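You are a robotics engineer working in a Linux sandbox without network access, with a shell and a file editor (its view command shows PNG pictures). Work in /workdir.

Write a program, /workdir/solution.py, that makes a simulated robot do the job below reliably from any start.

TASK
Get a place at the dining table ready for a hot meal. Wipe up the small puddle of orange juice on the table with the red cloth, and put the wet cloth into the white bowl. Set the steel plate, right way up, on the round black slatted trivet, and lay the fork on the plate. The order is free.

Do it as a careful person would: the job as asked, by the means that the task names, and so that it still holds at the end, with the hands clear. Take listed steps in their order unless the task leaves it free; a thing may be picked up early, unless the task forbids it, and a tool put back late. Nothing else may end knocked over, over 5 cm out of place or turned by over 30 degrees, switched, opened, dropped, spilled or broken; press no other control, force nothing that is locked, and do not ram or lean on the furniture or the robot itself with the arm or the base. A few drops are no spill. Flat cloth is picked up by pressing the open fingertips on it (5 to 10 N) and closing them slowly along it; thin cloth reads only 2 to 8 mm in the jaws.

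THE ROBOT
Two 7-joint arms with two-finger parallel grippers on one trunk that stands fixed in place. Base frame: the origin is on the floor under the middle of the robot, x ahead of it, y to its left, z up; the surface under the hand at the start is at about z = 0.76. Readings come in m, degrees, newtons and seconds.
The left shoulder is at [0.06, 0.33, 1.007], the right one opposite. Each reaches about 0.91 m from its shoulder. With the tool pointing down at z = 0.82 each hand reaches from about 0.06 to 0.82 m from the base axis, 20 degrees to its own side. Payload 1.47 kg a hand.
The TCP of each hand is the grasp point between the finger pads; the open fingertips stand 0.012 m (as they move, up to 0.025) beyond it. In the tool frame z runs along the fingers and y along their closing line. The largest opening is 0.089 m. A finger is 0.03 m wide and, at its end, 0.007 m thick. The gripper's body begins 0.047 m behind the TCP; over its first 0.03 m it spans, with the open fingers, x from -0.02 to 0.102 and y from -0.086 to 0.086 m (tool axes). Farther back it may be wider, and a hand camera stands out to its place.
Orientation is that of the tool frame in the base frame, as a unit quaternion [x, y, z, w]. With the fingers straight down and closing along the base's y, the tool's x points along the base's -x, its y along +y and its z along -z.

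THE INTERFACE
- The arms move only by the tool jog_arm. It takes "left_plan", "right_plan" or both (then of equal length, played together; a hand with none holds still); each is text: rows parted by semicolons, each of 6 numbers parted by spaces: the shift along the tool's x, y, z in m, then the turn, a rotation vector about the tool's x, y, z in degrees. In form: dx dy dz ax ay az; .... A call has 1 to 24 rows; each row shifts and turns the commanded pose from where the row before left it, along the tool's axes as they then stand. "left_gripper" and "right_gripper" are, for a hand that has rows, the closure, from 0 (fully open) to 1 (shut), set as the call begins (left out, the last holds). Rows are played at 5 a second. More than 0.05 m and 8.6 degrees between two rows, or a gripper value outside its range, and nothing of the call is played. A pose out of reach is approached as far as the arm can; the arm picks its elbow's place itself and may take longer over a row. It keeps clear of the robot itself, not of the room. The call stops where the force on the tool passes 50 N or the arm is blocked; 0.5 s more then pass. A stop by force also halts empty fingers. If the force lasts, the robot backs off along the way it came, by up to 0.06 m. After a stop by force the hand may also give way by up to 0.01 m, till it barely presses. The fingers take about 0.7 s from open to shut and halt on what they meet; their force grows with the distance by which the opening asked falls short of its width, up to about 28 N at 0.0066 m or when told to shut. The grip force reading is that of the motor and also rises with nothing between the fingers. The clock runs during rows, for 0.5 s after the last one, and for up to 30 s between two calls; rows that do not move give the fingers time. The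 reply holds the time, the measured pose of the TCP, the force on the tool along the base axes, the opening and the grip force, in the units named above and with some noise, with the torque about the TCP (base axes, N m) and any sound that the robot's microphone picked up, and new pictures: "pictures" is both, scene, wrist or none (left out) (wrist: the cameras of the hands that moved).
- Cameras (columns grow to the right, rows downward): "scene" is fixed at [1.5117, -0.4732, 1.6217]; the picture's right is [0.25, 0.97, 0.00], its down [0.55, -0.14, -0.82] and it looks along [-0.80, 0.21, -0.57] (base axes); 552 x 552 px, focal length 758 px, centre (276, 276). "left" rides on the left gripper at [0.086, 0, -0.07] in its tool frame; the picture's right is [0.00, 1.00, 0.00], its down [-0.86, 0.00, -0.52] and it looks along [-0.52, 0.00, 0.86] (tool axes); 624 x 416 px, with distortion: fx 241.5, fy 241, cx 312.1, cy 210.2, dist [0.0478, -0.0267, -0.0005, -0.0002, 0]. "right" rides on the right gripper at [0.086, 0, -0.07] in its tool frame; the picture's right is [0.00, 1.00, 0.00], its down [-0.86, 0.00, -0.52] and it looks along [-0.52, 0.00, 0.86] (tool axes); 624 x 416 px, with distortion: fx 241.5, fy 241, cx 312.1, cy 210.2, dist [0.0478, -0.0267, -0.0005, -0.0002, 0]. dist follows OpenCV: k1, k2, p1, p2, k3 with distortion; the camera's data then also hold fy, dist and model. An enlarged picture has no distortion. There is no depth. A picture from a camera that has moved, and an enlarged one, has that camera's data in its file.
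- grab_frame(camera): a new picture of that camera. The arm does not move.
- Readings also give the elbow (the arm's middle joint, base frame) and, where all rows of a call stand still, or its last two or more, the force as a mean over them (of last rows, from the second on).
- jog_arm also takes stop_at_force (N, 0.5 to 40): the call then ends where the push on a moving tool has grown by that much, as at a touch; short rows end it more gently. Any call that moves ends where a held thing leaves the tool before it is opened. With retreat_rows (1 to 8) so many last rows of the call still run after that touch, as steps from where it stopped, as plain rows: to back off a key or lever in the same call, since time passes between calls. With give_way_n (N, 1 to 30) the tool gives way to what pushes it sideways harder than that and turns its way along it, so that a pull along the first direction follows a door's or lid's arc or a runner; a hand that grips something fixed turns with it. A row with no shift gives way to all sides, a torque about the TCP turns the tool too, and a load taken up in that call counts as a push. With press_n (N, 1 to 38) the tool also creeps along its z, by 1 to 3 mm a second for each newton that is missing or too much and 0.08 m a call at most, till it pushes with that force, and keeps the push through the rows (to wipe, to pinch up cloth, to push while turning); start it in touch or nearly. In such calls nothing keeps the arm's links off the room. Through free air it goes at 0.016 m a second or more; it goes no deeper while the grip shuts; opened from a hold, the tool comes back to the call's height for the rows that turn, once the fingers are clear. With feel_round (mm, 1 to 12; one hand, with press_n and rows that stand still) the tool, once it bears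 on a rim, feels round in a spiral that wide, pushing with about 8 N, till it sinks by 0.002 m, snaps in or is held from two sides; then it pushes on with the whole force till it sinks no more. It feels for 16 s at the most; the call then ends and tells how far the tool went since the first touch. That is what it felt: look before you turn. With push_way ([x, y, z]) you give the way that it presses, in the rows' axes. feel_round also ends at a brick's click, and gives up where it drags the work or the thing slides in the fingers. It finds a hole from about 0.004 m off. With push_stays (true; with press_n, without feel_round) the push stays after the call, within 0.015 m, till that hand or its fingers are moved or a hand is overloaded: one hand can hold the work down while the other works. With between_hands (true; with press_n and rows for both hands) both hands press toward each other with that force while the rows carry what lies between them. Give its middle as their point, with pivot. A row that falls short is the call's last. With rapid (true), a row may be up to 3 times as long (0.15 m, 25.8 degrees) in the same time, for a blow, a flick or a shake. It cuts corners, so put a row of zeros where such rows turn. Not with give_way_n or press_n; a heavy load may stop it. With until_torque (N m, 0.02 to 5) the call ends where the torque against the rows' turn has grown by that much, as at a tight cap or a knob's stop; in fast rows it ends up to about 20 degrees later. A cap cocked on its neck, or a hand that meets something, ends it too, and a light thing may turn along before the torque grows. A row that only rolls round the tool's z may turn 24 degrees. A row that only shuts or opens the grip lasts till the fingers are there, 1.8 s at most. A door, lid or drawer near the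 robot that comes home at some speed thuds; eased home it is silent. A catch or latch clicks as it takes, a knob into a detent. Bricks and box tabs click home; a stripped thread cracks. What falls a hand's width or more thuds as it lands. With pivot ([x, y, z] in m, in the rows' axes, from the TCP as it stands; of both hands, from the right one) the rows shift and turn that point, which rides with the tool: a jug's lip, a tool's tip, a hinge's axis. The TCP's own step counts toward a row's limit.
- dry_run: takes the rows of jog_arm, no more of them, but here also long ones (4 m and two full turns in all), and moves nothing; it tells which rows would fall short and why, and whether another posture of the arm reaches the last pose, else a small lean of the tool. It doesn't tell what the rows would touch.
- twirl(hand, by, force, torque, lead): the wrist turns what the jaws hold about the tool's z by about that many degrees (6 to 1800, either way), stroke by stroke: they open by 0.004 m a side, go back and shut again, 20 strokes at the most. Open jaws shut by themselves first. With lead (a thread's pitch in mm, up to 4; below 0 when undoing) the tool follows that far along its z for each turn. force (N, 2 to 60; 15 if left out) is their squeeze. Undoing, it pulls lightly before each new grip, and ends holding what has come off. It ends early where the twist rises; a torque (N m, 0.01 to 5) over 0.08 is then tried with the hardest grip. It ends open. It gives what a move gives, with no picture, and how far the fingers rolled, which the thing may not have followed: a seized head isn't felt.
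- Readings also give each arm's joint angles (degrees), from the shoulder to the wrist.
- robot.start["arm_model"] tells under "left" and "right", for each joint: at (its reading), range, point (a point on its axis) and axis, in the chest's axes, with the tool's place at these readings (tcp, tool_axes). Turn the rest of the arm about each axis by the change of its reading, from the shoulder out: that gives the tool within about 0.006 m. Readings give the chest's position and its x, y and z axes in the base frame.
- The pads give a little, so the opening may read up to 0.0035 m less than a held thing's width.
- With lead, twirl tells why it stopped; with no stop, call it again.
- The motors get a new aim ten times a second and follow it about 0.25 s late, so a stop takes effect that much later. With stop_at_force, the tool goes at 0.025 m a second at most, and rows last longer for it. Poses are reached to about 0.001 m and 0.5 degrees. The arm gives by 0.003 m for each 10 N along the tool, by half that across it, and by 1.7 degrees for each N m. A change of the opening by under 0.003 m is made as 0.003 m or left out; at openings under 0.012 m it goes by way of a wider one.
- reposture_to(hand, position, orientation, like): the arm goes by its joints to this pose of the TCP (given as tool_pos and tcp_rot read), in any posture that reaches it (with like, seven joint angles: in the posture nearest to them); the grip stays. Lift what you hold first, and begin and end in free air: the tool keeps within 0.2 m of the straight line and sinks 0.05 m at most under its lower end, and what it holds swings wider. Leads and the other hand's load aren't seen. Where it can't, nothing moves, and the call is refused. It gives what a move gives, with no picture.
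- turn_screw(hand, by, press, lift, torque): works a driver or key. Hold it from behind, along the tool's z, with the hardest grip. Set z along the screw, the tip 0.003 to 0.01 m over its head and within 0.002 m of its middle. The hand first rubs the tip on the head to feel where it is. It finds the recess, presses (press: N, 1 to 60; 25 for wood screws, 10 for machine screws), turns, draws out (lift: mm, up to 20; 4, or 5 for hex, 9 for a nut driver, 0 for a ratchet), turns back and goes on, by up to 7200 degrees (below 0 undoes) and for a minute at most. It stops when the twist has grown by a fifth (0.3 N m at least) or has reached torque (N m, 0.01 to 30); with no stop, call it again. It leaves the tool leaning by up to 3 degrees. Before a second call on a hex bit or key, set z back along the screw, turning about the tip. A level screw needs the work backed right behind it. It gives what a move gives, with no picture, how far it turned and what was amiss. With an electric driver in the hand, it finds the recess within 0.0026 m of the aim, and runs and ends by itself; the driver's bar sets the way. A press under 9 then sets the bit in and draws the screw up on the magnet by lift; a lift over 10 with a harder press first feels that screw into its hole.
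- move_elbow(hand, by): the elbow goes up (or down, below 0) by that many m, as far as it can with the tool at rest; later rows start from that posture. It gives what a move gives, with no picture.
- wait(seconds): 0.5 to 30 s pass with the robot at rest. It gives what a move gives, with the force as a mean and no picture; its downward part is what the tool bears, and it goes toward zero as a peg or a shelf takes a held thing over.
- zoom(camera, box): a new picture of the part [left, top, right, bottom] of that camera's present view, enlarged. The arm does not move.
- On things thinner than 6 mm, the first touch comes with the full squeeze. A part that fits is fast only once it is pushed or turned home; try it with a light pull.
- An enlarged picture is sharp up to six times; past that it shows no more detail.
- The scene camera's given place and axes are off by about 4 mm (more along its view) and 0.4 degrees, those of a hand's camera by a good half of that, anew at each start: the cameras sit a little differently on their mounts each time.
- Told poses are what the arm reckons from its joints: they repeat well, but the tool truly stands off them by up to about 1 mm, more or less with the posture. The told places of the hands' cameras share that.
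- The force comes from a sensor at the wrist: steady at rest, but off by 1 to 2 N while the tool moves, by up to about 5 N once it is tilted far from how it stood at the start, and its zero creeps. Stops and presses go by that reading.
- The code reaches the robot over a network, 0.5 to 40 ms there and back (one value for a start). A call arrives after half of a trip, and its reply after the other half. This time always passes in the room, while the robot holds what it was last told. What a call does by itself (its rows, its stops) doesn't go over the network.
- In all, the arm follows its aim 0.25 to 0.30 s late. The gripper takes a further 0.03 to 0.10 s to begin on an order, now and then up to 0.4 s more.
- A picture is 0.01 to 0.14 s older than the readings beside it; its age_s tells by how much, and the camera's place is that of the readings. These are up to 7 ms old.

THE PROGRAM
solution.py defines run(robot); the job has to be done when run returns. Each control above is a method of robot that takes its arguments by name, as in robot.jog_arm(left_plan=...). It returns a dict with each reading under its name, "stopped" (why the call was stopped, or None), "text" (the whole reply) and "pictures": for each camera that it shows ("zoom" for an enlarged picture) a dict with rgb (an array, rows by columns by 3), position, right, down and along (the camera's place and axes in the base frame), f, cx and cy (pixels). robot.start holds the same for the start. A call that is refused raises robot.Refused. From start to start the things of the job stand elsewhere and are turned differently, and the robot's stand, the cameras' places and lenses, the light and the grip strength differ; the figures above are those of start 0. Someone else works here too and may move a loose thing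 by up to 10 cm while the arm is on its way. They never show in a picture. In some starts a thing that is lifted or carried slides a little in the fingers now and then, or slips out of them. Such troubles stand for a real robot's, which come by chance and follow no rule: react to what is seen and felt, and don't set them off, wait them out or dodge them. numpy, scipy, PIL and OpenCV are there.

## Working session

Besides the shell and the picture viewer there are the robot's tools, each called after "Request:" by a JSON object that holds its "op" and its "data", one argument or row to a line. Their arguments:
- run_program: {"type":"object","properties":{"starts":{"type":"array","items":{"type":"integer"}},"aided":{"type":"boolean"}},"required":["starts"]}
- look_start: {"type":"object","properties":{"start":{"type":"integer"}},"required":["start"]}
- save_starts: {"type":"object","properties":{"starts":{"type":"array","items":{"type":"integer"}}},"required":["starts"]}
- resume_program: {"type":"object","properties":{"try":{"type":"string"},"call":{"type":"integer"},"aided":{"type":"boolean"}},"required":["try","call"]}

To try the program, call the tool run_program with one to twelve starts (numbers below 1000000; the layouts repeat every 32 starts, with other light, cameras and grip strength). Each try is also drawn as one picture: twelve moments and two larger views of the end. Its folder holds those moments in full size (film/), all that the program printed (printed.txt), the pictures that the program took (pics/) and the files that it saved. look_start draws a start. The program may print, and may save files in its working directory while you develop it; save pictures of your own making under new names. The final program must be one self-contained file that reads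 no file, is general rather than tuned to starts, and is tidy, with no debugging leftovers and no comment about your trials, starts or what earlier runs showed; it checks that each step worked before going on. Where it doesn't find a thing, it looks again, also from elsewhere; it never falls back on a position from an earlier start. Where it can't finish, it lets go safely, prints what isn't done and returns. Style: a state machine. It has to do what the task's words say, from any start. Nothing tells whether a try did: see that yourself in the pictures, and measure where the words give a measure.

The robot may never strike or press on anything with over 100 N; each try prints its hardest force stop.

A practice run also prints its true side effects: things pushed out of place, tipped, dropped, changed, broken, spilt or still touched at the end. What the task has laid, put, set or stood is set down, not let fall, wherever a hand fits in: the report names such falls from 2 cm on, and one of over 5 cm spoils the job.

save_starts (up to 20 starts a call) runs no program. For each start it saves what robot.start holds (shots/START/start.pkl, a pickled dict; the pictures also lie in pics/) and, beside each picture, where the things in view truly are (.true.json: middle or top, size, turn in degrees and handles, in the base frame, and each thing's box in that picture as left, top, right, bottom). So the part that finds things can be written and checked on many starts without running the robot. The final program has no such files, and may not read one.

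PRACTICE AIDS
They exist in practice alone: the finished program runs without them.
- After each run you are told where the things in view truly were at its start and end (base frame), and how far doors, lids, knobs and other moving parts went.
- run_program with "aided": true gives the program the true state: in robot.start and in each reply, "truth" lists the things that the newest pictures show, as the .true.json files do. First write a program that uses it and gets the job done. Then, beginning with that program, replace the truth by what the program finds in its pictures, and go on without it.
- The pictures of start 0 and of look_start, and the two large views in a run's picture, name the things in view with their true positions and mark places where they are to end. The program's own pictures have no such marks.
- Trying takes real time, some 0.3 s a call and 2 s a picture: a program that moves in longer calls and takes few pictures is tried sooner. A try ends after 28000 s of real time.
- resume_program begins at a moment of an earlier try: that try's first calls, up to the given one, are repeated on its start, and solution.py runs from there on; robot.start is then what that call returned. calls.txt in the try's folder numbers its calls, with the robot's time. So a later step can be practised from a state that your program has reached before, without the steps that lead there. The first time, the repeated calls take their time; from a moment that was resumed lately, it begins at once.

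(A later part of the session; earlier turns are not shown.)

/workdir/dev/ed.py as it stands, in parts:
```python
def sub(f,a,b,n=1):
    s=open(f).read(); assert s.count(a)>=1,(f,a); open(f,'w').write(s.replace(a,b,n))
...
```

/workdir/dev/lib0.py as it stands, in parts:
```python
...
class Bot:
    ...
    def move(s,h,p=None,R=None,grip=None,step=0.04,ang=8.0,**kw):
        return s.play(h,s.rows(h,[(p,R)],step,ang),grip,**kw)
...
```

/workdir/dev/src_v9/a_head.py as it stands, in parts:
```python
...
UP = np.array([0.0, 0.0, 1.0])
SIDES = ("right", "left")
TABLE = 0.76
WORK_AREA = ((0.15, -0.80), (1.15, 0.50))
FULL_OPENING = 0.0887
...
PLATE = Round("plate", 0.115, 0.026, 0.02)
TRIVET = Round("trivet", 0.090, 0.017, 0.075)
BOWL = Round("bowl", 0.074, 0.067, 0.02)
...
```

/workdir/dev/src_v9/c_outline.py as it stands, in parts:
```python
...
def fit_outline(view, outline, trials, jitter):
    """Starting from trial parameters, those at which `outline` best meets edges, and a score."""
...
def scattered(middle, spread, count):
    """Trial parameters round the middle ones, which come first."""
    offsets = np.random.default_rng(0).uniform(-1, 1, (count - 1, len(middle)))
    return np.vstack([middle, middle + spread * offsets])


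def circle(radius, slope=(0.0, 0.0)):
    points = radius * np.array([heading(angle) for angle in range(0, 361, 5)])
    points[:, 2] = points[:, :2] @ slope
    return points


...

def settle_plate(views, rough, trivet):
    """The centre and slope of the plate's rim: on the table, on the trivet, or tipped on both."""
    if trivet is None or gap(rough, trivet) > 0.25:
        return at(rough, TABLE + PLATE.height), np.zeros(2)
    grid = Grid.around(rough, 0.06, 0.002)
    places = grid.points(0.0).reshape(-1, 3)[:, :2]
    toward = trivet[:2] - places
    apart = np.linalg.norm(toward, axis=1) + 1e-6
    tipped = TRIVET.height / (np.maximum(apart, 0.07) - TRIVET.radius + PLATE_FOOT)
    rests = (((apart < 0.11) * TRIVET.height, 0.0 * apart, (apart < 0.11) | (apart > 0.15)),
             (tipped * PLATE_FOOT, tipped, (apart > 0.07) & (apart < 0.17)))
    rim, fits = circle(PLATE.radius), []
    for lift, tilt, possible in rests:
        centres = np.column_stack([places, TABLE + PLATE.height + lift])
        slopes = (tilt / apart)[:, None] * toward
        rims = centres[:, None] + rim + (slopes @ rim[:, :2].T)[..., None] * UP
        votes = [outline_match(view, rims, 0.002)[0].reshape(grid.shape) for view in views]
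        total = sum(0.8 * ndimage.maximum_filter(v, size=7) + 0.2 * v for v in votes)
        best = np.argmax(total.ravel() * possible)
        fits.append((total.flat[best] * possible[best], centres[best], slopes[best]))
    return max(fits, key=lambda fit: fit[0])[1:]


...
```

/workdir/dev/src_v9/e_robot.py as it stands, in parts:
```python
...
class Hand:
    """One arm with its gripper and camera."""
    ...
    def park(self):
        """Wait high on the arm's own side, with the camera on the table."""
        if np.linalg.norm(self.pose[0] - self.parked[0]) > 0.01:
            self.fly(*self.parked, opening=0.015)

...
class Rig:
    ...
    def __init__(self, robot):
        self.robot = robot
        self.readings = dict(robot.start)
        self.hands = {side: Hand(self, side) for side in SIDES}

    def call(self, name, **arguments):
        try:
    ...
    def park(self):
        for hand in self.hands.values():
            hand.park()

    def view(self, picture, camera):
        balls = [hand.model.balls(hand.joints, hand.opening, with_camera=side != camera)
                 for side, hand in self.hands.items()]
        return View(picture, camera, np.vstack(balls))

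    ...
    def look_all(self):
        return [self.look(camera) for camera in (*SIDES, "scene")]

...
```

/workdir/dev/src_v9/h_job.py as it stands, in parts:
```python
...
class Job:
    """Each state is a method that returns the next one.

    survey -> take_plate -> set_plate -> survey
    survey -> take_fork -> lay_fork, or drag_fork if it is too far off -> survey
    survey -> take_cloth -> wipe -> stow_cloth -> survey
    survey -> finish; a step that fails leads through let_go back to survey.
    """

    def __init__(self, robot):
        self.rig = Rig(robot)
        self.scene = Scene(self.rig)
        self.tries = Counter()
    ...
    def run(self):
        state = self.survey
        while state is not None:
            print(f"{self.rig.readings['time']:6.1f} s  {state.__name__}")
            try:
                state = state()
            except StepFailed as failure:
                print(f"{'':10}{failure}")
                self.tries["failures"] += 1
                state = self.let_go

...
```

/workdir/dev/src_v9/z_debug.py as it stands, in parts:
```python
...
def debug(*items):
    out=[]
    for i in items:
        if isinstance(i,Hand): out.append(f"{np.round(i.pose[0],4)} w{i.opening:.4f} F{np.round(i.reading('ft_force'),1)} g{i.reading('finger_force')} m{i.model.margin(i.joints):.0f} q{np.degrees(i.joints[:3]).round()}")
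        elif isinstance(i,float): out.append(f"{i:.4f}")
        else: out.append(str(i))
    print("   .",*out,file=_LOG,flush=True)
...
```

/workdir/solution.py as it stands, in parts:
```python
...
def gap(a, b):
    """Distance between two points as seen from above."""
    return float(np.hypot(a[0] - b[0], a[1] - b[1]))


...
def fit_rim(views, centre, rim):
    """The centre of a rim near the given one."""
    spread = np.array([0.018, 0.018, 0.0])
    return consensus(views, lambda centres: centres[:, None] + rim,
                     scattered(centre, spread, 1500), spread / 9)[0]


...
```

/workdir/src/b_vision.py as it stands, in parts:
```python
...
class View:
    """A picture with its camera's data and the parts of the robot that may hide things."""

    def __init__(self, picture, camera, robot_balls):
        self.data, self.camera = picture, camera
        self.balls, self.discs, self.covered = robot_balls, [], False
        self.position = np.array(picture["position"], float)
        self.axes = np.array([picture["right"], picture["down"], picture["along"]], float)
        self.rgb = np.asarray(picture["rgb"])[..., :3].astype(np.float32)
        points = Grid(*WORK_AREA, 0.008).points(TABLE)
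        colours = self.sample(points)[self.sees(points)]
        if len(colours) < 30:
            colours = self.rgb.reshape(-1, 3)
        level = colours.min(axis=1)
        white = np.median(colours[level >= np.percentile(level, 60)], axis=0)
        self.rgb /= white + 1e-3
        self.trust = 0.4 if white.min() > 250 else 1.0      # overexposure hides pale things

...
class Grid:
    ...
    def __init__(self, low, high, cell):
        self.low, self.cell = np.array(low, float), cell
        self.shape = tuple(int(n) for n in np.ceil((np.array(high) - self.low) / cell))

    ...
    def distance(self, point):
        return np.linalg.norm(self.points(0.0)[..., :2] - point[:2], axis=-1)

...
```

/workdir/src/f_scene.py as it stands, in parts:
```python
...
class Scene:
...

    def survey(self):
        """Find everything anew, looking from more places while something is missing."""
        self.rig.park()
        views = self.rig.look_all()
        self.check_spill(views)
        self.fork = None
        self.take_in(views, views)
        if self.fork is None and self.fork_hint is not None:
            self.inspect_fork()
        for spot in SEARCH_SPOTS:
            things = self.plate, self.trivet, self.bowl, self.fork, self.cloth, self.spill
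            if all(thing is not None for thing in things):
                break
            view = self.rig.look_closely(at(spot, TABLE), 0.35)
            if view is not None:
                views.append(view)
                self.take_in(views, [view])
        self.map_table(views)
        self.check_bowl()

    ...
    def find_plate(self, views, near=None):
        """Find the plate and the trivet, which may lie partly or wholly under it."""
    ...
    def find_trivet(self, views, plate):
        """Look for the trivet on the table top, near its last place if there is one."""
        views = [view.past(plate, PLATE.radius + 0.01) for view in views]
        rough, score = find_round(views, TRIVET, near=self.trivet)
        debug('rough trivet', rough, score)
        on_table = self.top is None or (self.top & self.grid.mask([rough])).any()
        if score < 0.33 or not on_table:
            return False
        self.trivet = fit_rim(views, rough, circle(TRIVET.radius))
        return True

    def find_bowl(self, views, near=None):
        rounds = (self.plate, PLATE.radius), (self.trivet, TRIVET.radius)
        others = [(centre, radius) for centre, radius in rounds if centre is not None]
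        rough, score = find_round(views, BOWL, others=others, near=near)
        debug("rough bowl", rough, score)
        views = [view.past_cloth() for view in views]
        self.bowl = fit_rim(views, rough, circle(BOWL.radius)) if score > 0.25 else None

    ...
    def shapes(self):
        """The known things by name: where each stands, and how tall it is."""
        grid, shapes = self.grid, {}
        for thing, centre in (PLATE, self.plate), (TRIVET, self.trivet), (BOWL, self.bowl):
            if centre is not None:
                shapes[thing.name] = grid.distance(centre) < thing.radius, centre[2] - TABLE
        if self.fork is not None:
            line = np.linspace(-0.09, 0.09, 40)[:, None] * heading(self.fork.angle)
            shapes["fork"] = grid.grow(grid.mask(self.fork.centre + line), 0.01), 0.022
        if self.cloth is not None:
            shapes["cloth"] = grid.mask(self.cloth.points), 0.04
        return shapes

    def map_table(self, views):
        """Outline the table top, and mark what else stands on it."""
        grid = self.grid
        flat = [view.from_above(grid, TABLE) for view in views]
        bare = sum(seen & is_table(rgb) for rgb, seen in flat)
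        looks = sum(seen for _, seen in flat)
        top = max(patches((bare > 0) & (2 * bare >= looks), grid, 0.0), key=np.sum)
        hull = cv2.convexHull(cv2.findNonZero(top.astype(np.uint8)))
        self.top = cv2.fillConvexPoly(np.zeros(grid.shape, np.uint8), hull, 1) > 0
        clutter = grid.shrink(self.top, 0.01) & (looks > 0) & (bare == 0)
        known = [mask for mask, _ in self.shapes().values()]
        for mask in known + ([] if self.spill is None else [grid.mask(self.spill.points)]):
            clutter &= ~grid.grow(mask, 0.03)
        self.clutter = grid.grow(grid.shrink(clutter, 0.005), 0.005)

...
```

```bash
cd /workdir && python3 - <<'EOF'
exec(open('dev/ed.py').read())
f='src/b_vision.py'
sub(f,'''    def __init__(self, picture, camera, robot_balls):''','''    def __init__(self, picture, camera, robot_balls, correction=np.eye(3)):''')
sub(f,'''        self.axes = np.array([picture["right"], picture["down"], picture["along"]], float)
''','''        self.axes = np.array([picture["right"], picture["down"], picture["along"]]) @ correction
''')
f='src/c_outline.py'
sub(f,'''def settle_plate(views''','''def fit_camera(view, rims):
    """The small turn of a camera's axes that lays known rims on their edges, and a score."""
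    rays = np.vstack(rims) - view.position

    def outlines(swings):
        return view.position + rays + np.cross((swings @ view.axes[:2])[:, None], rays)

    spread = np.radians([1.5, 1.5])
    swing, score = fit_outline(view, outlines, scattered(np.zeros(2), spread, 1500), spread / 12)
    return Rot.from_rotvec(swing @ view.axes[:2]).as_matrix(), score


def settle_plate(views''')
f='src/e_robot.py'
sub(f,'''        self.hands = {side: Hand(self, side) for side in SIDES}
''','''        self.hands = {side: Hand(self, side) for side in SIDES}
        self.corrections = dict.fromkeys(CAMERAS, np.eye(3))
''')
sub(f,'View(picture, camera, np.vstack(balls))','View(picture, camera, np.vstack(balls), self.corrections[camera])')
sub(f,'for camera in (*SIDES, "scene")]','for camera in CAMERAS]')
sub('src/a_head.py','''SIDES = ("right", "left")
''','''SIDES = ("right", "left")
CAMERAS = (*SIDES, "scene")
''')
f='src/f_scene.py'
sub(f,'''    def survey(self):
''','''    def rounds(self):
        """The round things whose places are known, each with its centre."""
        things = (PLATE, self.plate), (TRIVET, self.trivet), (BOWL, self.bowl)
        return [(thing, centre) for thing, centre in things if centre is not None]

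    def align_camera(self):
        """Correct the fixed camera's data by the rims, which the hands see more steeply."""
        self.rig.park()
        views = self.rig.look_all()
        self.find_plate(views)
        self.find_bowl(views)
        rims = [centre + circle(thing.radius) for thing, centre in self.rounds()]
        if len(rims) > 1:
            correction, score = fit_camera(views[-1], rims)
            debug("align", np.degrees(Rot.from_matrix(correction).as_rotvec()), score)
            if score > 0.35:
                self.rig.corrections[views[-1].camera] = correction

    def survey(self):
''')
sub(f,'''        rounds = (self.plate, PLATE.radius), (self.trivet, TRIVET.radius)
        others = [(centre, radius) for centre, radius in rounds if centre is not None]
''','''        others = [(centre, thing.radius) for thing, centre in self.rounds() if thing is not BOWL]
''')
sub(f,'''        grid, shapes = self.grid, {}
        for thing, centre in (PLATE, self.plate), (TRIVET, self.trivet), (BOWL, self.bowl):
            if centre is not None:
                shapes[thing.name] = grid.distance(centre) < thing.radius, centre[2] - TABLE
''','''        grid = self.grid
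        shapes = {thing.name: (grid.distance(centre) < thing.radius, centre[2] - TABLE)
                  for thing, centre in self.rounds()}
''')
f='src/h_job.py'
sub(f,'''    survey -> take_plate -> set_plate -> survey
''','''    begin -> survey
    survey -> take_plate -> set_plate -> survey
''')
sub(f,'        state = self.survey\n','        state = self.begin\n')
sub(f,'''    def survey(self):
''','''    def begin(self):
        self.scene.align_camera()
        return self.survey

    def survey(self):
''')
EOF
cat src/z_debug.py; sh dev/final.sh; python3 dev/unused.py; sh dev/build.sh
```

```text
_LOG=open('log.txt','w')
_print=print
def print(*a,**k):
    _print(*a,**k)
    if 'file' not in k: _print(*a,file=_LOG,flush=True)

def debug(*items):
    out=[]
    for i in items:
        if isinstance(i,Hand): out.append(f"{np.round(i.pose[0],4)} w{i.opening:.4f} F{np.round(i.reading('ft_force'),1)} g{i.reading('finger_force')} m{i.model.margin(i.joints):.0f} q{np.degrees(i.joints[:3]).round()}")
        elif isinstance(i,float): out.append(f"{i:.4f}")
        else: out.append(str(i))
    print("   .",*out,file=_LOG,flush=True)
np.set_printoptions(precision=3,suppress=True)

def report(job):
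    s=job.scene
    debug('plate',s.plate,'trivet',s.trivet,'bowl',s.bowl,'fork',s.fork and (s.fork.centre,round(s.fork.angle)),'cloth',s.cloth and (s.cloth.centre,round(s.cloth.area,4)),'puddle',s.puddle and (s.puddle.centre,round(s.puddle.area,5)),'dry',s.table_dry,'in',s.cloth_in_bowl)


import pickle
_BALLS=[]
_view=Rig.view
def _logged_view(self,picture,camera):
    v=_view(self,picture,camera); _BALLS.append((camera,v.balls)); pickle.dump(_BALLS,open('balls.pkl','wb')); return v
Rig.view=_logged_view
1810 solution.py
[]
```

Request:
{"op": "run_program", "data": {
  "starts": [406,408,403]
}}

```text
start 406: the program ran to its end; ended at 158 s after 148 calls; force stops 0; side effects: none; picture: runs/051_start406/film.png
truly, at the start (base frame, m): red cloth middle [0.908, -0.151, 0.773], its own corners [[0.857, -0.02, 0.763], [0.831, -0.169, 0.766], [0.851, -0.243, 0.783], [0.966, -0.049, 0.781]], 51% lying open; cereal bowl middle [0.65, -0.29, 0.794], turned -90.0 degrees; steel plate middle [0.387, -0.145, 0.774], turned 9.0 degrees; trivet middle [0.37, 0.17, 0.769], turned -90.0 degrees; fork middle [0.73, 0.117, 0.771], turned -22.0 degrees
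truly, at the end (base frame, m): red cloth middle [0.65, -0.302, 0.805], its own corners [[0.605, -0.25, 0.811], [0.604, -0.28, 0.799], [0.594, -0.345, 0.841], [0.657, -0.282, 0.774]], 19% lying open; cereal bowl middle [0.65, -0.29, 0.794], turned -90.0 degrees; steel plate middle [0.372, 0.175, 0.792], turned 9.0 degrees; trivet middle [0.37, 0.17, 0.769], turned -90.0 degrees; fork middle [0.353, 0.167, 0.801], turned 22.0 degrees
   0.0 s  begin
   7.1 s  survey
   7.1 s  take_plate
  25.9 s  set_plate
  40.1 s  survey
  46.5 s  take_fork
  68.1 s  lay_fork
  83.1 s  survey
  88.8 s  take_cloth
 115.4 s  wipe
 132.6 s  stow_cloth
 142.2 s  survey
 153.5 s  finish
The place is ready.

start 408: the program ran to its end; ended at 157 s after 144 calls; force stops 0; side effects: none; picture: runs/051_start408/film.png
truly, at the start (base frame, m): red cloth middle [0.908, -0.151, 0.773], its own corners [[0.857, -0.02, 0.763], [0.831, -0.169, 0.766], [0.851, -0.243, 0.783], [0.966, -0.049, 0.781]], 51% lying open; cereal bowl middle [0.65, -0.29, 0.794], turned -90.0 degrees; steel plate middle [0.39, -0.061, 0.774], turned -86.0 degrees; trivet middle [0.37, 0.17, 0.769], turned -90.0 degrees; fork middle [0.581, 0.087, 0.771], turned 109.0 degrees
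truly, at the end (base frame, m): red cloth middle [0.65, -0.302, 0.8], its own corners [[0.601, -0.257, 0.805], [0.599, -0.301, 0.808], [0.595, -0.298, 0.803], [0.645, -0.272, 0.775]], 19% lying open; cereal bowl middle [0.65, -0.29, 0.794], turned -90.0 degrees; steel plate middle [0.371, 0.175, 0.792], turned -85.0 degrees; trivet middle [0.37, 0.17, 0.769], turned -90.0 degrees; fork middle [0.371, 0.167, 0.805], turned 108.0 degrees
   0.0 s  begin
   7.6 s  survey
   7.6 s  take_plate
  27.4 s  set_plate
  37.9 s  survey
  44.4 s  take_fork
  70.1 s  lay_fork
  83.2 s  survey
  88.5 s  take_cloth
 116.2 s  wipe
 132.8 s  stow_cloth
 142.3 s  survey
 153.2 s  finish
The place is ready.

start 403: the program ran to its end; ended at 156 s after 149 calls; force stops 0; side effects: none; picture: runs/051_start403/film.png
truly, at the start (base frame, m): red cloth middle [0.908, -0.151, 0.773], its own corners [[0.857, -0.02, 0.763], [0.831, -0.169, 0.766], [0.851, -0.242, 0.783], [0.966, -0.049, 0.781]], 51% lying open; cereal bowl middle [0.65, -0.29, 0.794], turned -90.0 degrees; steel plate middle [0.395, -0.14, 0.774], turned 162.0 degrees; trivet middle [0.37, 0.17, 0.769], turned -90.0 degrees; fork middle [0.706, 0.086, 0.771], turned 176.0 degrees; lid middle [0.749, 0.274, 0.771], turned -44.0 degrees
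truly, at the end (base frame, m): red cloth middle [0.645, -0.293, 0.801], its own corners [[0.616, -0.25, 0.789], [0.595, -0.287, 0.82], [0.586, -0.347, 0.841], [0.646, -0.277, 0.776]], 19% lying open; cereal bowl middle [0.65, -0.29, 0.794], turned -90.0 degrees; steel plate middle [0.365, 0.186, 0.792], turned 163.0 degrees; trivet middle [0.37, 0.17, 0.769], turned -90.0 degrees; fork middle [0.369, 0.194, 0.805], turned -108.0 degrees
   0.0 s  begin
   8.8 s  survey
   8.8 s  take_plate
  27.1 s  set_plate
  40.5 s  survey
  47.0 s  take_fork
  68.0 s  lay_fork
  83.5 s  survey
  90.4 s  take_cloth
 112.2 s  wipe
 129.7 s  stow_cloth
 139.5 s  survey
 151.2 s  finish
The place is ready.
```

```bash
cd /workdir && grep -vE "rough" runs/051_start403/log.txt | head -32 | cut -c1-260
```

```text
   0.0 s  begin
   . align [ 0.466 -0.25  -0.052] 0.5698
   8.8 s  survey
   . fit right [0.696 0.083 0.76 ] 176.7281 0.0000 0.5793 1
   . plate [ 0.395 -0.142  0.786] trivet [0.372 0.168 0.777] bowl [ 0.644 -0.288  0.827] fork (array([0.696, 0.083, 0.76 ]), 177) cloth (array([ 0.905, -0.138]), 0.0295) puddle (array([ 0.703, -0.021]), 0.00308) dry False in False
   8.8 s  take_plate
   . hold right (276, 1)
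   . plate [ 0.394 -0.139  0.786] [0.373 0.17  0.777]
   . astride [ 0.404 -0.241  0.795] w0.0304 F[ 0.4 -0.1 -0.1] g0.1 m40 q[-14.  15.   1.]
   . shut [ 0.404 -0.241  0.792] w0.0145 F[-0.5  0.9  1.9] g22.2 m40 q[-14.  16.   1.]
   . lifted [ 0.405 -0.25   0.835] w0.0071 F[ 0.1 -0.2 -1.3] g28.4 m49 q[-23.  26.   0.]
  27.1 s  set_plate
   . held [ 0.393 -0.138  0.835] [ 0.393 -0.151  0.83 ] -5.1294 0.6645 [0.374 0.17  0.777] [ 0.405 -0.25   0.835] w0.0071 F[ 0.1 -0.2 -1.3] g28.4 m49 q[-23.  26.   0.]
   . held [ 0.387 -0.017  0.836] [ 0.384 -0.028  0.832] -5.4143 0.6657 [0.373 0.17  0.777] [ 0.398 -0.129  0.836] w0.0071 F[-0.4  0.1 -1.7] g28.2 m42 q[-14.  23.   9.]
   . held [0.375 0.181 0.836] [0.377 0.171 0.831] -4.6244 0.7517 [0.364 0.182 0.777] [0.387 0.069 0.836] w0.0071 F[ 0.1 -0.1 -2.1] g27.9 m48 q[ 4. 28. 25.]
   . down [0.374 0.079 0.802] [0.375 0.08  0.807] w0.0076 F[-0.1  0.1  2.7] g28.0 m48 q[ 8. 28. 25.] -1.6000
   . open [0.373 0.08  0.807] w0.0207 F[-0.1  0.3  0.4] g0.0 m48 q[ 9. 27. 25.]
  40.5 s  survey
   . bare right 1.0000
   . bare left 1.0000
   . bare scene 1.0000
   . fit right [0.7   0.086 0.76 ] 174.7057 0.0000 0.5409 1
   . plate [0.365 0.184 0.803] trivet [0.364 0.182 0.777] bowl [ 0.644 -0.288  0.827] fork (array([0.7  , 0.086, 0.76 ]), 175) cloth (array([ 0.905, -0.138]), 0.0295) puddle (array([ 0.704, -0.021]), 0.00329) dry False in False
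  47.0 s  take_fork
   . fit left [0.706 0.085 0.76 ] 176.7727 0.0000 0.5191 1
   . cost 0.4600 0.6907
   . fork Fork(centre=array([0.706, 0.085, 0.76 ]), angle=np.float64(176.77268829289793), pitch=np.float64(0.0), roll=0) left (-0.008, 12, 0, -1)
   . hover Fork(centre=array([0.704, 0.084, 0.76 ]), angle=np.float64(177.98986493879337), pitch=np.float64(0.0), roll=0) 0.6513
   . touch [0.707 0.084 0.786] [0.707 0.083 0.788] w0.0347 F[-0.4  0.3  0.2] g0.1 m52 q[24. 48. -3.]
   . touch [0.707 0.084 0.786] [0.707 0.083 0.789] w0.0177 F[0.1 0.2 0.6] g0.4 m52 q[24. 48. -3.]
   . shut [0.707 0.083 0.789] w0.0085 F[ 0.   0.3 -0.4] g27.4 m52 q[24. 48. -3.]
   . seat 281.7416 281.7416 198
```

```bash
cd /workdir && python3 - <<'EOF'
exec(open('dev/ed.py').read())
f='src/f_scene.py'
sub(f,'''        """Look for the trivet on the table top, near its last place if there is one."""
''','''        """Look for the trivet on the table top, near its last place if there is one.

        A sliver that shows from under the plate is trusted only to tell of a clear move.
        """
''')
sub(f,'''        self.trivet = fit_rim(views, rough, circle(TRIVET.radius))
        return True
''','''        if self.trivet is None or gap(rough, plate) > 0.1 or gap(rough, self.trivet) > 0.025:
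            self.trivet = fit_rim(views, rough, circle(TRIVET.radius))
        return True
''')
EOF
sh dev/final.sh; python3 dev/unused.py; cp solution.py dev/final_6.py; mkdir -p dev/src_v10 && cp src/* dev/src_v10/; md5sum solution.py
```

```text
1814 solution.py
[]
3fbeeead334e734cab7b2fe2bb75d71f  solution.py
```

Request:
{"op": "run_program", "data": {
  "starts": [412,413,414,415,416,417,418,419,420,421,422,423]
}}

```text
start 412: the program ran to its end; ended at 207 s after 185 calls; force stops 0; side effects: none; picture: runs/052_start412/film.png
truly, at the start (base frame, m): red cloth middle [0.677, -0.536, 0.773], its own corners [[0.733, -0.408, 0.763], [0.609, -0.495, 0.766], [0.572, -0.561, 0.783], [0.79, -0.505, 0.781]], 51% lying open; cereal bowl middle [0.396, -0.452, 0.794], turned -135.0 degrees; steel plate middle [0.303, -0.217, 0.774], turned 75.0 degrees; trivet middle [0.523, 0.071, 0.769], turned -135.0 degrees; fork middle [0.743, -0.281, 0.771], turned 126.0 degrees; spoon middle [0.531, -0.708, 0.768], turned 45.0 degrees
truly, at the end (base frame, m): red cloth middle [0.399, -0.437, 0.804], its own corners [[0.372, -0.408, 0.787], [0.348, -0.427, 0.796], [0.358, -0.424, 0.784], [0.422, -0.387, 0.827]], 19% lying open; cereal bowl middle [0.397, -0.45, 0.794], turned -135.0 degrees; steel plate middle [0.527, 0.076, 0.792], turned 40.0 degrees; trivet middle [0.523, 0.071, 0.769], turned -135.0 degrees; fork middle [0.542, 0.063, 0.801], turned 125.0 degrees
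   0.0 s  begin
   9.7 s  survey
   9.7 s  take_plate
  30.1 s  set_plate
  44.3 s  survey
  50.4 s  take_fork
          the fork is no longer where it was
  66.1 s  let_go
  69.8 s  survey
  74.5 s  take_fork
          the fork is no longer where it was
  89.0 s  let_go
  92.1 s  survey
  98.8 s  take_fork
 125.5 s  lay_fork
 139.4 s  survey
 144.2 s  take_cloth
 163.8 s  wipe
 180.8 s  stow_cloth
 191.0 s  survey
 202.3 s  finish
The place is ready.

start 413: the program ran to its end; ended at 410 s after 305 calls; force stops 0; side effects: red cloth on the floor; red cloth was laid on the spill, not wiped over it; picture: runs/052_start413/film.png
truly, at the start (base frame, m): red cloth middle [0.908, -0.151, 0.773], its own corners [[0.857, -0.02, 0.763], [0.831, -0.169, 0.766], [0.851, -0.242, 0.783], [0.966, -0.049, 0.781]], 51% lying open; cereal bowl middle [0.65, -0.29, 0.794], turned -90.0 degrees; steel plate middle [0.39, -0.106, 0.774], turned 72.0 degrees; trivet middle [0.37, 0.17, 0.769], turned -90.0 degrees; fork middle [0.72, 0.139, 0.771], turned -95.0 degrees
truly, at the end (base frame, m): red cloth middle [0.387, -0.401, 0.011], its own corners [[0.24, -0.371, 0.021], [0.459, -0.323, 0.003], [0.511, -0.451, 0.015], [0.33, -0.51, 0.004]], 57% lying open; cereal bowl middle [0.65, -0.29, 0.794], turned -90.0 degrees; steel plate middle [0.374, 0.168, 0.792], turned 73.0 degrees; trivet middle [0.37, 0.17, 0.769], turned -90.0 degrees; fork middle [0.379, 0.174, 0.805], turned -166.0 degrees
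   0.0 s  begin
   6.8 s  survey
   6.8 s  take_plate
  26.3 s  set_plate
  39.3 s  survey
  43.8 s  take_fork
          the fork is no longer where it was
  60.5 s  let_go
  63.4 s  survey
  69.9 s  take_fork
          the fork is not in the grip (0.0000 m)
  98.4 s  let_go
 101.2 s  survey
 107.0 s  take_fork
          the left arm was stopped in row 3 (left hand): the arm was blocked (upper arm on something outside); the commanded pose is now the measured one
 137.1 s  let_go
 139.9 s  survey
 145.6 s  take_fork
 153.2 s  drag_fork
 186.3 s  survey
 192.0 s  take_cloth
 215.8 s  wipe
          there is no clear way to wipe the puddle
 215.8 s  let_go
 226.2 s  survey
 231.7 s  take_cloth
          the cloth is no longer where it was
 242.8 s  let_go
 245.7 s  survey
 303.6 s  take_fork
 334.6 s  lay_fork
 349.1 s  survey
 403.6 s  finish
Not done: the puddle is not wiped up; the cloth is not in the bowl.

start 414: the program ran to its end; ended at 156 s after 143 calls; force stops 0; side effects: none; picture: runs/052_start414/film.png
truly, at the start (base frame, m): red cloth middle [0.677, -0.537, 0.773], its own corners [[0.733, -0.408, 0.763], [0.609, -0.495, 0.766], [0.572, -0.561, 0.783], [0.79, -0.505, 0.781]], 51% lying open; cereal bowl middle [0.396, -0.453, 0.794], turned -135.0 degrees; steel plate middle [0.305, -0.201, 0.774], turned -35.0 degrees; trivet middle [0.523, 0.071, 0.769], turned -135.0 degrees; fork middle [0.54, -0.231, 0.771], turned 34.0 degrees; spoon middle [0.531, -0.708, 0.768], turned 45.0 degrees
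truly, at the end (base frame, m): red cloth middle [0.396, -0.44, 0.803], its own corners [[0.369, -0.408, 0.793], [0.341, -0.433, 0.82], [0.347, -0.438, 0.788], [0.412, -0.395, 0.803]], 19% lying open; cereal bowl middle [0.396, -0.453, 0.794], turned -135.0 degrees; steel plate middle [0.527, 0.071, 0.792], turned -149.0 degrees; trivet middle [0.523, 0.071, 0.769], turned -135.0 degrees; fork middle [0.509, 0.062, 0.801], turned 33.0 degrees
   0.0 s  begin
  10.4 s  survey
  10.4 s  take_plate
  33.8 s  set_plate
  49.2 s  survey
  57.2 s  take_fork
  74.6 s  lay_fork
  88.1 s  survey
  93.8 s  take_cloth
 113.2 s  wipe
 130.8 s  stow_cloth
 141.4 s  survey
 152.4 s  finish
The place is ready.

start 415: the program ran to its end; ended at 174 s after 147 calls; force stops 0; side effects: none; picture: runs/052_start415/film.png
truly, at the start (base frame, m): red cloth middle [0.908, -0.201, 0.773], its own corners [[0.857, -0.07, 0.763], [0.831, -0.219, 0.766], [0.851, -0.293, 0.783], [0.966, -0.099, 0.781]], 51% lying open; cereal bowl middle [0.65, -0.34, 0.794], turned -90.0 degrees; steel plate middle [0.412, -0.254, 0.774], turned -72.0 degrees; trivet middle [0.37, 0.12, 0.769], turned -90.0 degrees; fork middle [0.775, 0.055, 0.771], turned -150.0 degrees
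truly, at the end (base frame, m): red cloth middle [0.65, -0.347, 0.805], its own corners [[0.616, -0.299, 0.791], [0.588, -0.339, 0.808], [0.605, -0.337, 0.797], [0.652, -0.322, 0.775]], 18% lying open; cereal bowl middle [0.65, -0.34, 0.794], turned -90.0 degrees; steel plate middle [0.374, 0.116, 0.792], turned -73.0 degrees; fork middle [0.366, 0.133, 0.801], turned -61.0 degrees
   0.0 s  begin
   7.5 s  survey
   7.5 s  take_plate
  29.8 s  set_plate
  44.2 s  survey
  48.4 s  take_fork
  83.4 s  lay_fork
  98.3 s  survey
 104.2 s  take_cloth
 132.4 s  wipe
 149.2 s  stow_cloth
 159.5 s  survey
 170.2 s  finish
The place is ready.

start 416: the program ran to its end; ended at 157 s after 148 calls; force stops 0; side effects: none; picture: runs/052_start416/film.png
truly, at the start (base frame, m): red cloth middle [0.677, -0.536, 0.773], its own corners [[0.733, -0.408, 0.763], [0.609, -0.495, 0.766], [0.572, -0.561, 0.783], [0.79, -0.505, 0.781]], 51% lying open; cereal bowl middle [0.396, -0.452, 0.794], turned -135.0 degrees; steel plate middle [0.356, -0.151, 0.774], turned -43.0 degrees; trivet middle [0.523, 0.071, 0.769], turned -135.0 degrees; fork middle [0.618, -0.15, 0.771], turned -118.0 degrees; spoon middle [0.531, -0.708, 0.768], turned 45.0 degrees
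truly, at the end (base frame, m): red cloth middle [0.397, -0.441, 0.804], its own corners [[0.348, -0.438, 0.787], [0.342, -0.434, 0.8], [0.356, -0.432, 0.789], [0.395, -0.405, 0.786]], 17% lying open; cereal bowl middle [0.396, -0.452, 0.794], turned -135.0 degrees; steel plate middle [0.525, 0.074, 0.792], turned -109.0 degrees; trivet middle [0.523, 0.071, 0.769], turned -135.0 degrees; fork middle [0.53, 0.081, 0.805], turned -118.0 degrees
   0.0 s  begin
  10.5 s  survey
  10.5 s  take_plate
  30.4 s  set_plate
  42.9 s  survey
  48.8 s  take_fork
  70.1 s  lay_fork
  84.6 s  survey
  89.6 s  take_cloth
 114.2 s  wipe
 131.5 s  stow_cloth
 141.7 s  survey
 152.7 s  finish
The place is ready.

start 417: the program ran to its end; ended at 157 s after 147 calls; force stops 0; side effects: none; picture: runs/052_start417/film.png
truly, at the start (base frame, m): red cloth middle [0.908, -0.151, 0.773], its own corners [[0.857, -0.02, 0.763], [0.831, -0.169, 0.766], [0.851, -0.243, 0.783], [0.966, -0.049, 0.781]], 51% lying open; cereal bowl middle [0.65, -0.29, 0.794], turned -90.0 degrees; steel plate middle [0.405, -0.147, 0.774], turned 126.0 degrees; trivet middle [0.37, 0.17, 0.769], turned -90.0 degrees; fork middle [0.653, 0.099, 0.771], turned 170.0 degrees
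truly, at the end (base frame, m): red cloth middle [0.65, -0.295, 0.801], its own corners [[0.612, -0.245, 0.799], [0.606, -0.302, 0.835], [0.63, -0.358, 0.832], [0.635, -0.291, 0.771]], 18% lying open; cereal bowl middle [0.65, -0.29, 0.794], turned -90.0 degrees; steel plate middle [0.371, 0.172, 0.792], turned 127.0 degrees; trivet middle [0.37, 0.17, 0.769], turned -90.0 degrees; fork middle [0.387, 0.184, 0.801], turned -144.0 degrees
   0.0 s  begin
   6.8 s  survey
   6.8 s  take_plate
  25.6 s  set_plate
  39.2 s  survey
  45.9 s  take_fork
  67.4 s  lay_fork
  82.6 s  survey
  89.3 s  take_cloth
 113.6 s  wipe
 131.7 s  stow_cloth
 141.5 s  survey
 152.8 s  finish
The place is ready.

start 418: the program ran to its end; ended at 182 s after 163 calls; force stops 0; side effects: none; picture: runs/052_start418/film.png
truly, at the start (base frame, m): red cloth middle [0.908, -0.151, 0.773], its own corners [[0.857, -0.02, 0.763], [0.831, -0.169, 0.766], [0.851, -0.243, 0.783], [0.966, -0.049, 0.781]], 51% lying open; cereal bowl middle [0.65, -0.29, 0.794], turned -90.0 degrees; steel plate middle [0.426, -0.07, 0.774], turned 174.0 degrees; trivet middle [0.37, 0.17, 0.769], turned -90.0 degrees; fork middle [0.766, 0.142, 0.771], turned -125.0 degrees
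truly, at the end (base frame, m): red cloth middle [0.646, -0.291, 0.801], its own corners [[0.627, -0.243, 0.791], [0.589, -0.282, 0.817], [0.606, -0.36, 0.842], [0.648, -0.288, 0.777]], 19% lying open; cereal bowl middle [0.65, -0.29, 0.794], turned -90.0 degrees; steel plate middle [0.373, 0.172, 0.792], turned -169.0 degrees; trivet middle [0.37, 0.17, 0.769], turned -90.0 degrees; fork middle [0.375, 0.192, 0.801], turned -94.0 degrees
   0.0 s  begin
   7.8 s  survey
   7.8 s  take_plate
          the right arm was stopped in row 3 (right hand): the held thing left the tool; the commanded pose is now the measured one
  26.2 s  let_go
  29.0 s  survey
  34.1 s  take_plate
  52.8 s  set_plate
  63.9 s  survey
  69.9 s  take_fork
  98.6 s  lay_fork
 112.5 s  survey
 117.2 s  take_cloth
 137.6 s  wipe
 155.4 s  stow_cloth
 165.9 s  survey
 178.0 s  finish
The place is ready.

start 419: the program ran to its end; ended at 152 s after 146 calls; force stops 0; side effects: none; picture: runs/052_start419/film.png
truly, at the start (base frame, m): red cloth middle [0.908, -0.151, 0.773], its own corners [[0.857, -0.02, 0.763], [0.831, -0.169, 0.766], [0.851, -0.243, 0.783], [0.966, -0.049, 0.781]], 51% lying open; cereal bowl middle [0.65, -0.29, 0.794], turned -90.0 degrees; steel plate middle [0.405, -0.161, 0.774], turned 110.0 degrees; trivet middle [0.37, 0.17, 0.769], turned -90.0 degrees; fork middle [0.67, 0.15, 0.771], turned -90.0 degrees
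truly, at the end (base frame, m): red cloth middle [0.648, -0.298, 0.801], its own corners [[0.616, -0.246, 0.794], [0.595, -0.295, 0.812], [0.62, -0.321, 0.864], [0.645, -0.263, 0.775]], 18% lying open; cereal bowl middle [0.65, -0.29, 0.794], turned -90.0 degrees; steel plate middle [0.373, 0.171, 0.792], turned 112.0 degrees; trivet middle [0.37, 0.17, 0.769], turned -90.0 degrees; fork middle [0.373, 0.189, 0.801], turned -91.0 degrees
   0.0 s  begin
   6.9 s  survey
   6.9 s  take_plate
  25.8 s  set_plate
  39.8 s  survey
  44.2 s  take_fork
  67.1 s  lay_fork
  80.6 s  survey
  85.5 s  take_cloth
 108.9 s  wipe
 127.5 s  stow_cloth
 137.4 s  survey
 148.0 s  finish
The place is ready.

start 420: the program ran to its end; ended at 157 s after 148 calls; force stops 0; side effects: none; picture: runs/052_start420/film.png
truly, at the start (base frame, m): red cloth middle [0.908, -0.151, 0.773], its own corners [[0.857, -0.02, 0.763], [0.831, -0.169, 0.766], [0.851, -0.242, 0.783], [0.966, -0.049, 0.781]], 51% lying open; cereal bowl middle [0.65, -0.29, 0.794], turned -90.0 degrees; steel plate middle [0.388, -0.158, 0.774], turned -5.0 degrees; trivet middle [0.37, 0.17, 0.769], turned -90.0 degrees; fork middle [0.594, 0.058, 0.771], turned 178.0 degrees
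truly, at the end (base frame, m): red cloth middle [0.651, -0.295, 0.802], its own corners [[0.66, -0.239, 0.794], [0.588, -0.291, 0.814], [0.635, -0.354, 0.823], [0.654, -0.287, 0.777]], 20% lying open; cereal bowl middle [0.65, -0.29, 0.794], turned -90.0 degrees; steel plate middle [0.372, 0.172, 0.792], turned -11.0 degrees; trivet middle [0.37, 0.17, 0.769], turned -90.0 degrees; fork middle [0.392, 0.173, 0.801], turned -179.0 degrees
   0.0 s  begin
   7.4 s  survey
   7.4 s  take_plate
  26.7 s  set_plate
  40.3 s  survey
  45.3 s  take_fork
  73.1 s  lay_fork
  86.5 s  survey
  91.5 s  take_cloth
 114.2 s  wipe
 131.8 s  stow_cloth
 141.6 s  survey
 153.0 s  finish
The place is ready.

start 421: the program ran to its end; ended at 201 s after 196 calls; force stops 0; side effects: none; picture: runs/052_start421/film.png
truly, at the start (base frame, m): red cloth middle [0.677, -0.536, 0.773], its own corners [[0.733, -0.408, 0.763], [0.609, -0.495, 0.766], [0.572, -0.561, 0.783], [0.79, -0.505, 0.781]], 51% lying open; cereal bowl middle [0.396, -0.452, 0.794], turned -135.0 degrees; steel plate middle [0.347, -0.12, 0.774], turned -135.0 degrees; trivet middle [0.523, 0.071, 0.769], turned -135.0 degrees; fork middle [0.526, -0.16, 0.771], turned -139.0 degrees; spoon middle [0.531, -0.708, 0.768], turned 45.0 degrees
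truly, at the end (base frame, m): red cloth middle [0.398, -0.437, 0.803], its own corners [[0.367, -0.408, 0.788], [0.348, -0.422, 0.812], [0.349, -0.441, 0.786], [0.411, -0.392, 0.802]], 18% lying open; cereal bowl middle [0.397, -0.45, 0.794], turned -135.0 degrees; steel plate middle [0.525, 0.073, 0.792], turned -131.0 degrees; trivet middle [0.523, 0.071, 0.769], turned -135.0 degrees; fork middle [0.543, 0.082, 0.801], turned -146.0 degrees
   0.0 s  begin
  10.8 s  survey
  10.8 s  take_plate
  32.4 s  set_plate
  45.2 s  survey
  50.5 s  take_fork
          the fork does not sit in the grip as it should
  68.1 s  let_go
  71.3 s  survey
  75.9 s  take_fork
          the fork is not in the grip (0.0000 m)
  92.7 s  let_go
  95.4 s  survey
 100.5 s  take_fork
 119.7 s  lay_fork
 134.6 s  survey
 139.5 s  take_cloth
 160.2 s  wipe
 177.5 s  stow_cloth
 187.0 s  survey
 197.3 s  finish
The place is ready.

start 422: the program ran to its end; ended at 166 s after 147 calls; force stops 0; side effects: none; picture: runs/052_start422/film.png
truly, at the start (base frame, m): red cloth middle [0.908, -0.201, 0.773], its own corners [[0.857, -0.07, 0.763], [0.831, -0.219, 0.766], [0.851, -0.292, 0.783], [0.966, -0.099, 0.781]], 51% lying open; cereal bowl middle [0.65, -0.34, 0.794], turned -90.0 degrees; steel plate middle [0.414, -0.243, 0.774], turned 172.0 degrees; trivet middle [0.37, 0.12, 0.769], turned -90.0 degrees; fork middle [0.619, 0.047, 0.771], turned -171.0 degrees
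truly, at the end (base frame, m): red cloth middle [0.649, -0.341, 0.801], its own corners [[0.581, -0.33, 0.84], [0.605, -0.329, 0.822], [0.602, -0.344, 0.796], [0.644, -0.33, 0.776]], 18% lying open; cereal bowl middle [0.65, -0.34, 0.794], turned -90.0 degrees; steel plate middle [0.373, 0.122, 0.792], turned 172.0 degrees; trivet middle [0.37, 0.12, 0.769], turned -90.0 degrees; fork middle [0.392, 0.126, 0.801], turned -171.0 degrees
   0.0 s  begin
  10.8 s  survey
  10.8 s  take_plate
  30.3 s  set_plate
  44.4 s  survey
  50.9 s  take_fork
  77.9 s  lay_fork
  92.8 s  survey
  98.0 s  take_cloth
 123.5 s  wipe
 140.5 s  stow_cloth
 150.7 s  survey
 161.3 s  finish
The place is ready.

start 423: the program ran to its end; ended at 160 s after 148 calls; force stops 0; side effects: none; picture: runs/052_start423/film.png
truly, at the start (base frame, m): red cloth middle [0.908, -0.101, 0.773], its own corners [[0.857, 0.03, 0.763], [0.831, -0.119, 0.766], [0.851, -0.193, 0.783], [0.966, 0.001, 0.781]], 51% lying open; cereal bowl middle [0.65, -0.24, 0.794], turned -90.0 degrees; steel plate middle [0.413, -0.126, 0.774], turned -132.0 degrees; trivet middle [0.37, 0.22, 0.769], turned -90.0 degrees; fork middle [0.572, 0.168, 0.771], turned -13.0 degrees
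truly, at the end (base frame, m): red cloth middle [0.648, -0.232, 0.801], its own corners [[0.627, -0.175, 0.819], [0.587, -0.253, 0.822], [0.61, -0.27, 0.803], [0.635, -0.207, 0.773]], 19% lying open; cereal bowl middle [0.651, -0.236, 0.794], turned -88.0 degrees; steel plate middle [0.376, 0.219, 0.792], turned -133.0 degrees; trivet middle [0.37, 0.22, 0.769], turned -90.0 degrees; fork middle [0.368, 0.22, 0.805], turned -9.0 degrees
   0.0 s  begin
   7.0 s  survey
   7.0 s  take_plate
  26.6 s  set_plate
  41.7 s  survey
  47.9 s  take_fork
  66.8 s  lay_fork
  81.6 s  survey
  86.4 s  take_cloth
 114.9 s  wipe
 132.6 s  stow_cloth
 142.7 s  survey
 154.8 s  finish
The place is ready.
```

View /workdir/runs/052_start413/film.png

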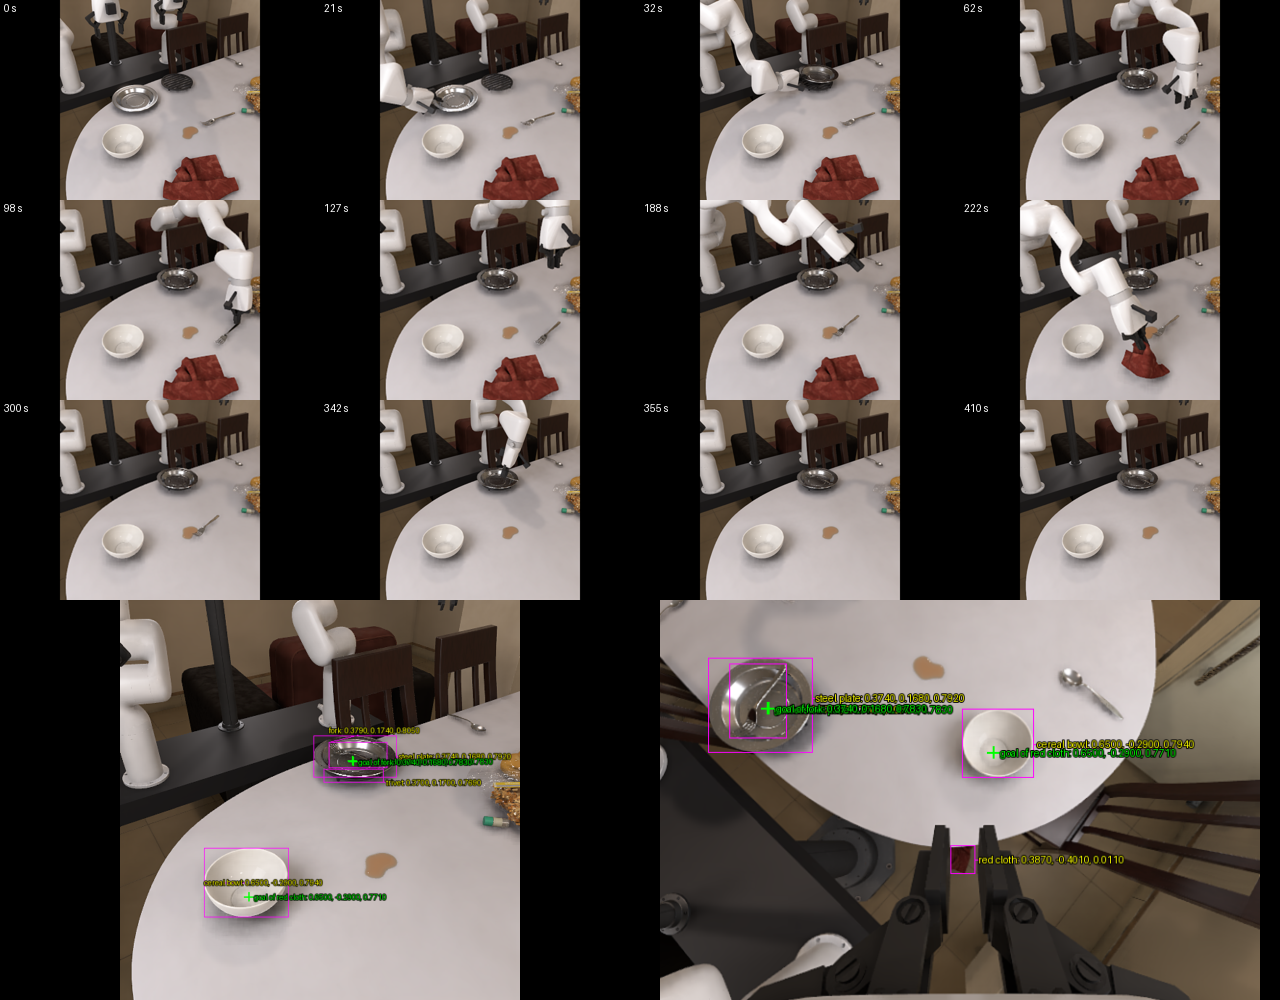

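```bash
cd /workdir && grep -vE "grab_frame" runs/052_start413/calls.txt | sed -n 20,150p | tr '\n' ';'; echo; ls runs/052_start413/pics | grep png | sort -n | sed 's/.png//' | tr '\n' ' '; ls runs/052_start413/film
```

```text
38 43.0 s reposture_to;39 43.8 s jog_arm;43 44.0 s zoom;44 44.1 s zoom;45 44.1 s zoom;46 45.1 s zoom;47 49.6 s reposture_to;48 51.8 s jog_arm;50 51.9 s zoom;51 56.2 s jog_arm;52 58.6 s reposture_to;53 60.5 s jog_arm;55 62.0 s jog_arm;56 63.4 s jog_arm;57 66.0 s jog_arm;58 68.5 s reposture_to;59 69.9 s jog_arm;63 70.1 s zoom;64 70.1 s zoom;65 70.2 s zoom;66 71.3 s zoom;67 75.1 s reposture_to;68 76.4 s jog_arm;70 76.5 s zoom;71 87.4 s jog_arm;72 89.5 s reposture_to;73 91.5 s jog_arm;75 92.6 s jog_arm;76 94.5 s jog_arm;77 95.9 s jog_arm;78 97.0 s jog_arm;79 98.4 s jog_arm;80 99.8 s jog_arm;81 101.2 s jog_arm;82 103.4 s jog_arm;83 105.7 s reposture_to;84 107.0 s jog_arm;88 107.2 s zoom;89 107.3 s zoom;90 107.3 s zoom;91 108.4 s zoom;92 112.5 s reposture_to;93 114.5 s jog_arm;95 114.5 s zoom;96 126.5 s jog_arm;97 128.7 s reposture_to;98 131.3 s jog_arm;100 132.4 s jog_arm;101 134.6 s jog_arm;102 135.9 s jog_arm;103 137.1 s jog_arm;104 138.5 s jog_arm;105 139.9 s jog_arm;106 141.9 s jog_arm;107 144.2 s reposture_to;108 145.6 s jog_arm;112 145.8 s zoom;113 145.8 s zoom;114 145.9 s zoom;115 147.1 s zoom;116 151.0 s reposture_to;117 153.2 s jog_arm;119 153.3 s zoom;120 167.6 s jog_arm;121 170.0 s reposture_to;122 170.8 s jog_arm;123 173.3 s reposture_to;124 175.4 s jog_arm;125 177.0 s jog_arm;126 179.0 s jog_arm;127 183.6 s jog_arm;128 186.3 s jog_arm;129 188.4 s jog_arm;130 190.6 s reposture_to;131 192.0 s jog_arm;135 192.2 s zoom;136 192.2 s zoom;137 192.3 s zoom;138 193.5 s zoom;139 198.1 s reposture_to;140 200.1 s jog_arm;142 202.8 s jog_arm;143 203.9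 s jog_arm;144 206.6 s jog_arm;148 208.4 s jog_arm;149 209.4 s jog_arm;150 210.8 s jog_arm;151 212.0 s jog_arm;152 213.3 s jog_arm;153 215.8 s jog_arm;154 221.8 s jog_arm;155 223.2 s jog_arm;156 224.6 s jog_arm;157 226.2 s jog_arm;158 228.1 s jog_arm;159 230.3 s reposture_to;160 231.7 s jog_arm;164 231.9 s zoom;165 231.9 s zoom;166 232.0 s zoom;167 232.9 s zoom;168 236.5 s reposture_to;169 237.3 s jog_arm;171 239.0 s jog_arm;172 240.0 s jog_arm;173 242.8 s jog_arm;177 244.3 s jog_arm;178 245.7 s jog_arm;179 247.8 s jog_arm;180 249.9 s reposture_to;181 250.7 s jog_arm;185 250.9 s zoom;186 251.0 s zoom;187 251.0 s zoom;188 252.0 s zoom;189 256.2 s reposture_to;190 258.1 s jog_arm;192 260.6 s jog_arm;193 262.8 s reposture_to;194 263.6 s jog_arm;195 266.6 s reposture_to;196 267.6 s jog_arm;198 271.0 s jog_arm;199 273.2 s reposture_to;200 274.0 s jog_arm;201 276.2 s reposture_to;202 277.2 s jog_arm;204 280.2 s jog_arm;205 282.6 s reposture_to;206 284.4 s jog_arm;208 287.6 s jog_arm;
000_left 000_right 000_scene 006_right 007_left 008_scene 009_right 010_left 011_scene 012_zoom 016_right 017_left 018_scene 026_right 027_left 028_scene 030_right 031_left 032_scene 034_right 035_left 036_scene 046_right 047_left 048_scene 049_zoom 050_zoom 051_zoom 052_zoom 056_left 057_zoom 062_left 070_right 071_left 072_scene 073_zoom 074_zoom 075_zoom 076_zoom 080_left 081_zoom 086_left 100_right 101_left 102_scene 103_zoom 104_zoom 105_zoom 106_zoom 110_left 111_zoom 116_left 128_right 129_left 130_scene 131_zoom 132_zoom 133_zoom 134_zoom 137_left 138_zoom 154_right 155_left 156_scene 157_zoom 158_zoom 159_zoom 160_zoom 163_right 168_right 169_left 170_scene 185_right 186_left 187_scene 188_zoom 189_zoom 190_zoom 191_zoom 194_right 198_right 199_left 200_scene 206_right 207_left 208_scene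 209_zoom 210_zoom 211_zoom 212_zoom 215_right 222_left 228_right 233_right 239_left 246_right 252_left 253_zoom 258_left 264_left 267_left 269_right 270_left 271_scene 273_right 274_left 275_scene 277_right 278_left 279_scene 281_right 282_left 283_scene 285_right 286_left 287_scene 294_right 295_left 296_scene 297_zoom 298_zoom 299_zoom 300_zoom 303_right 309_left 316_right 320_right 326_left 333_right 00_0s.png
01_21s.png
02_32s.png
03_62s.png
04_98s.png
05_127s.png
06_188s.png
07_222s.png
08_300s.png
09_342s.png
10_355s.png
11_410s.png
```

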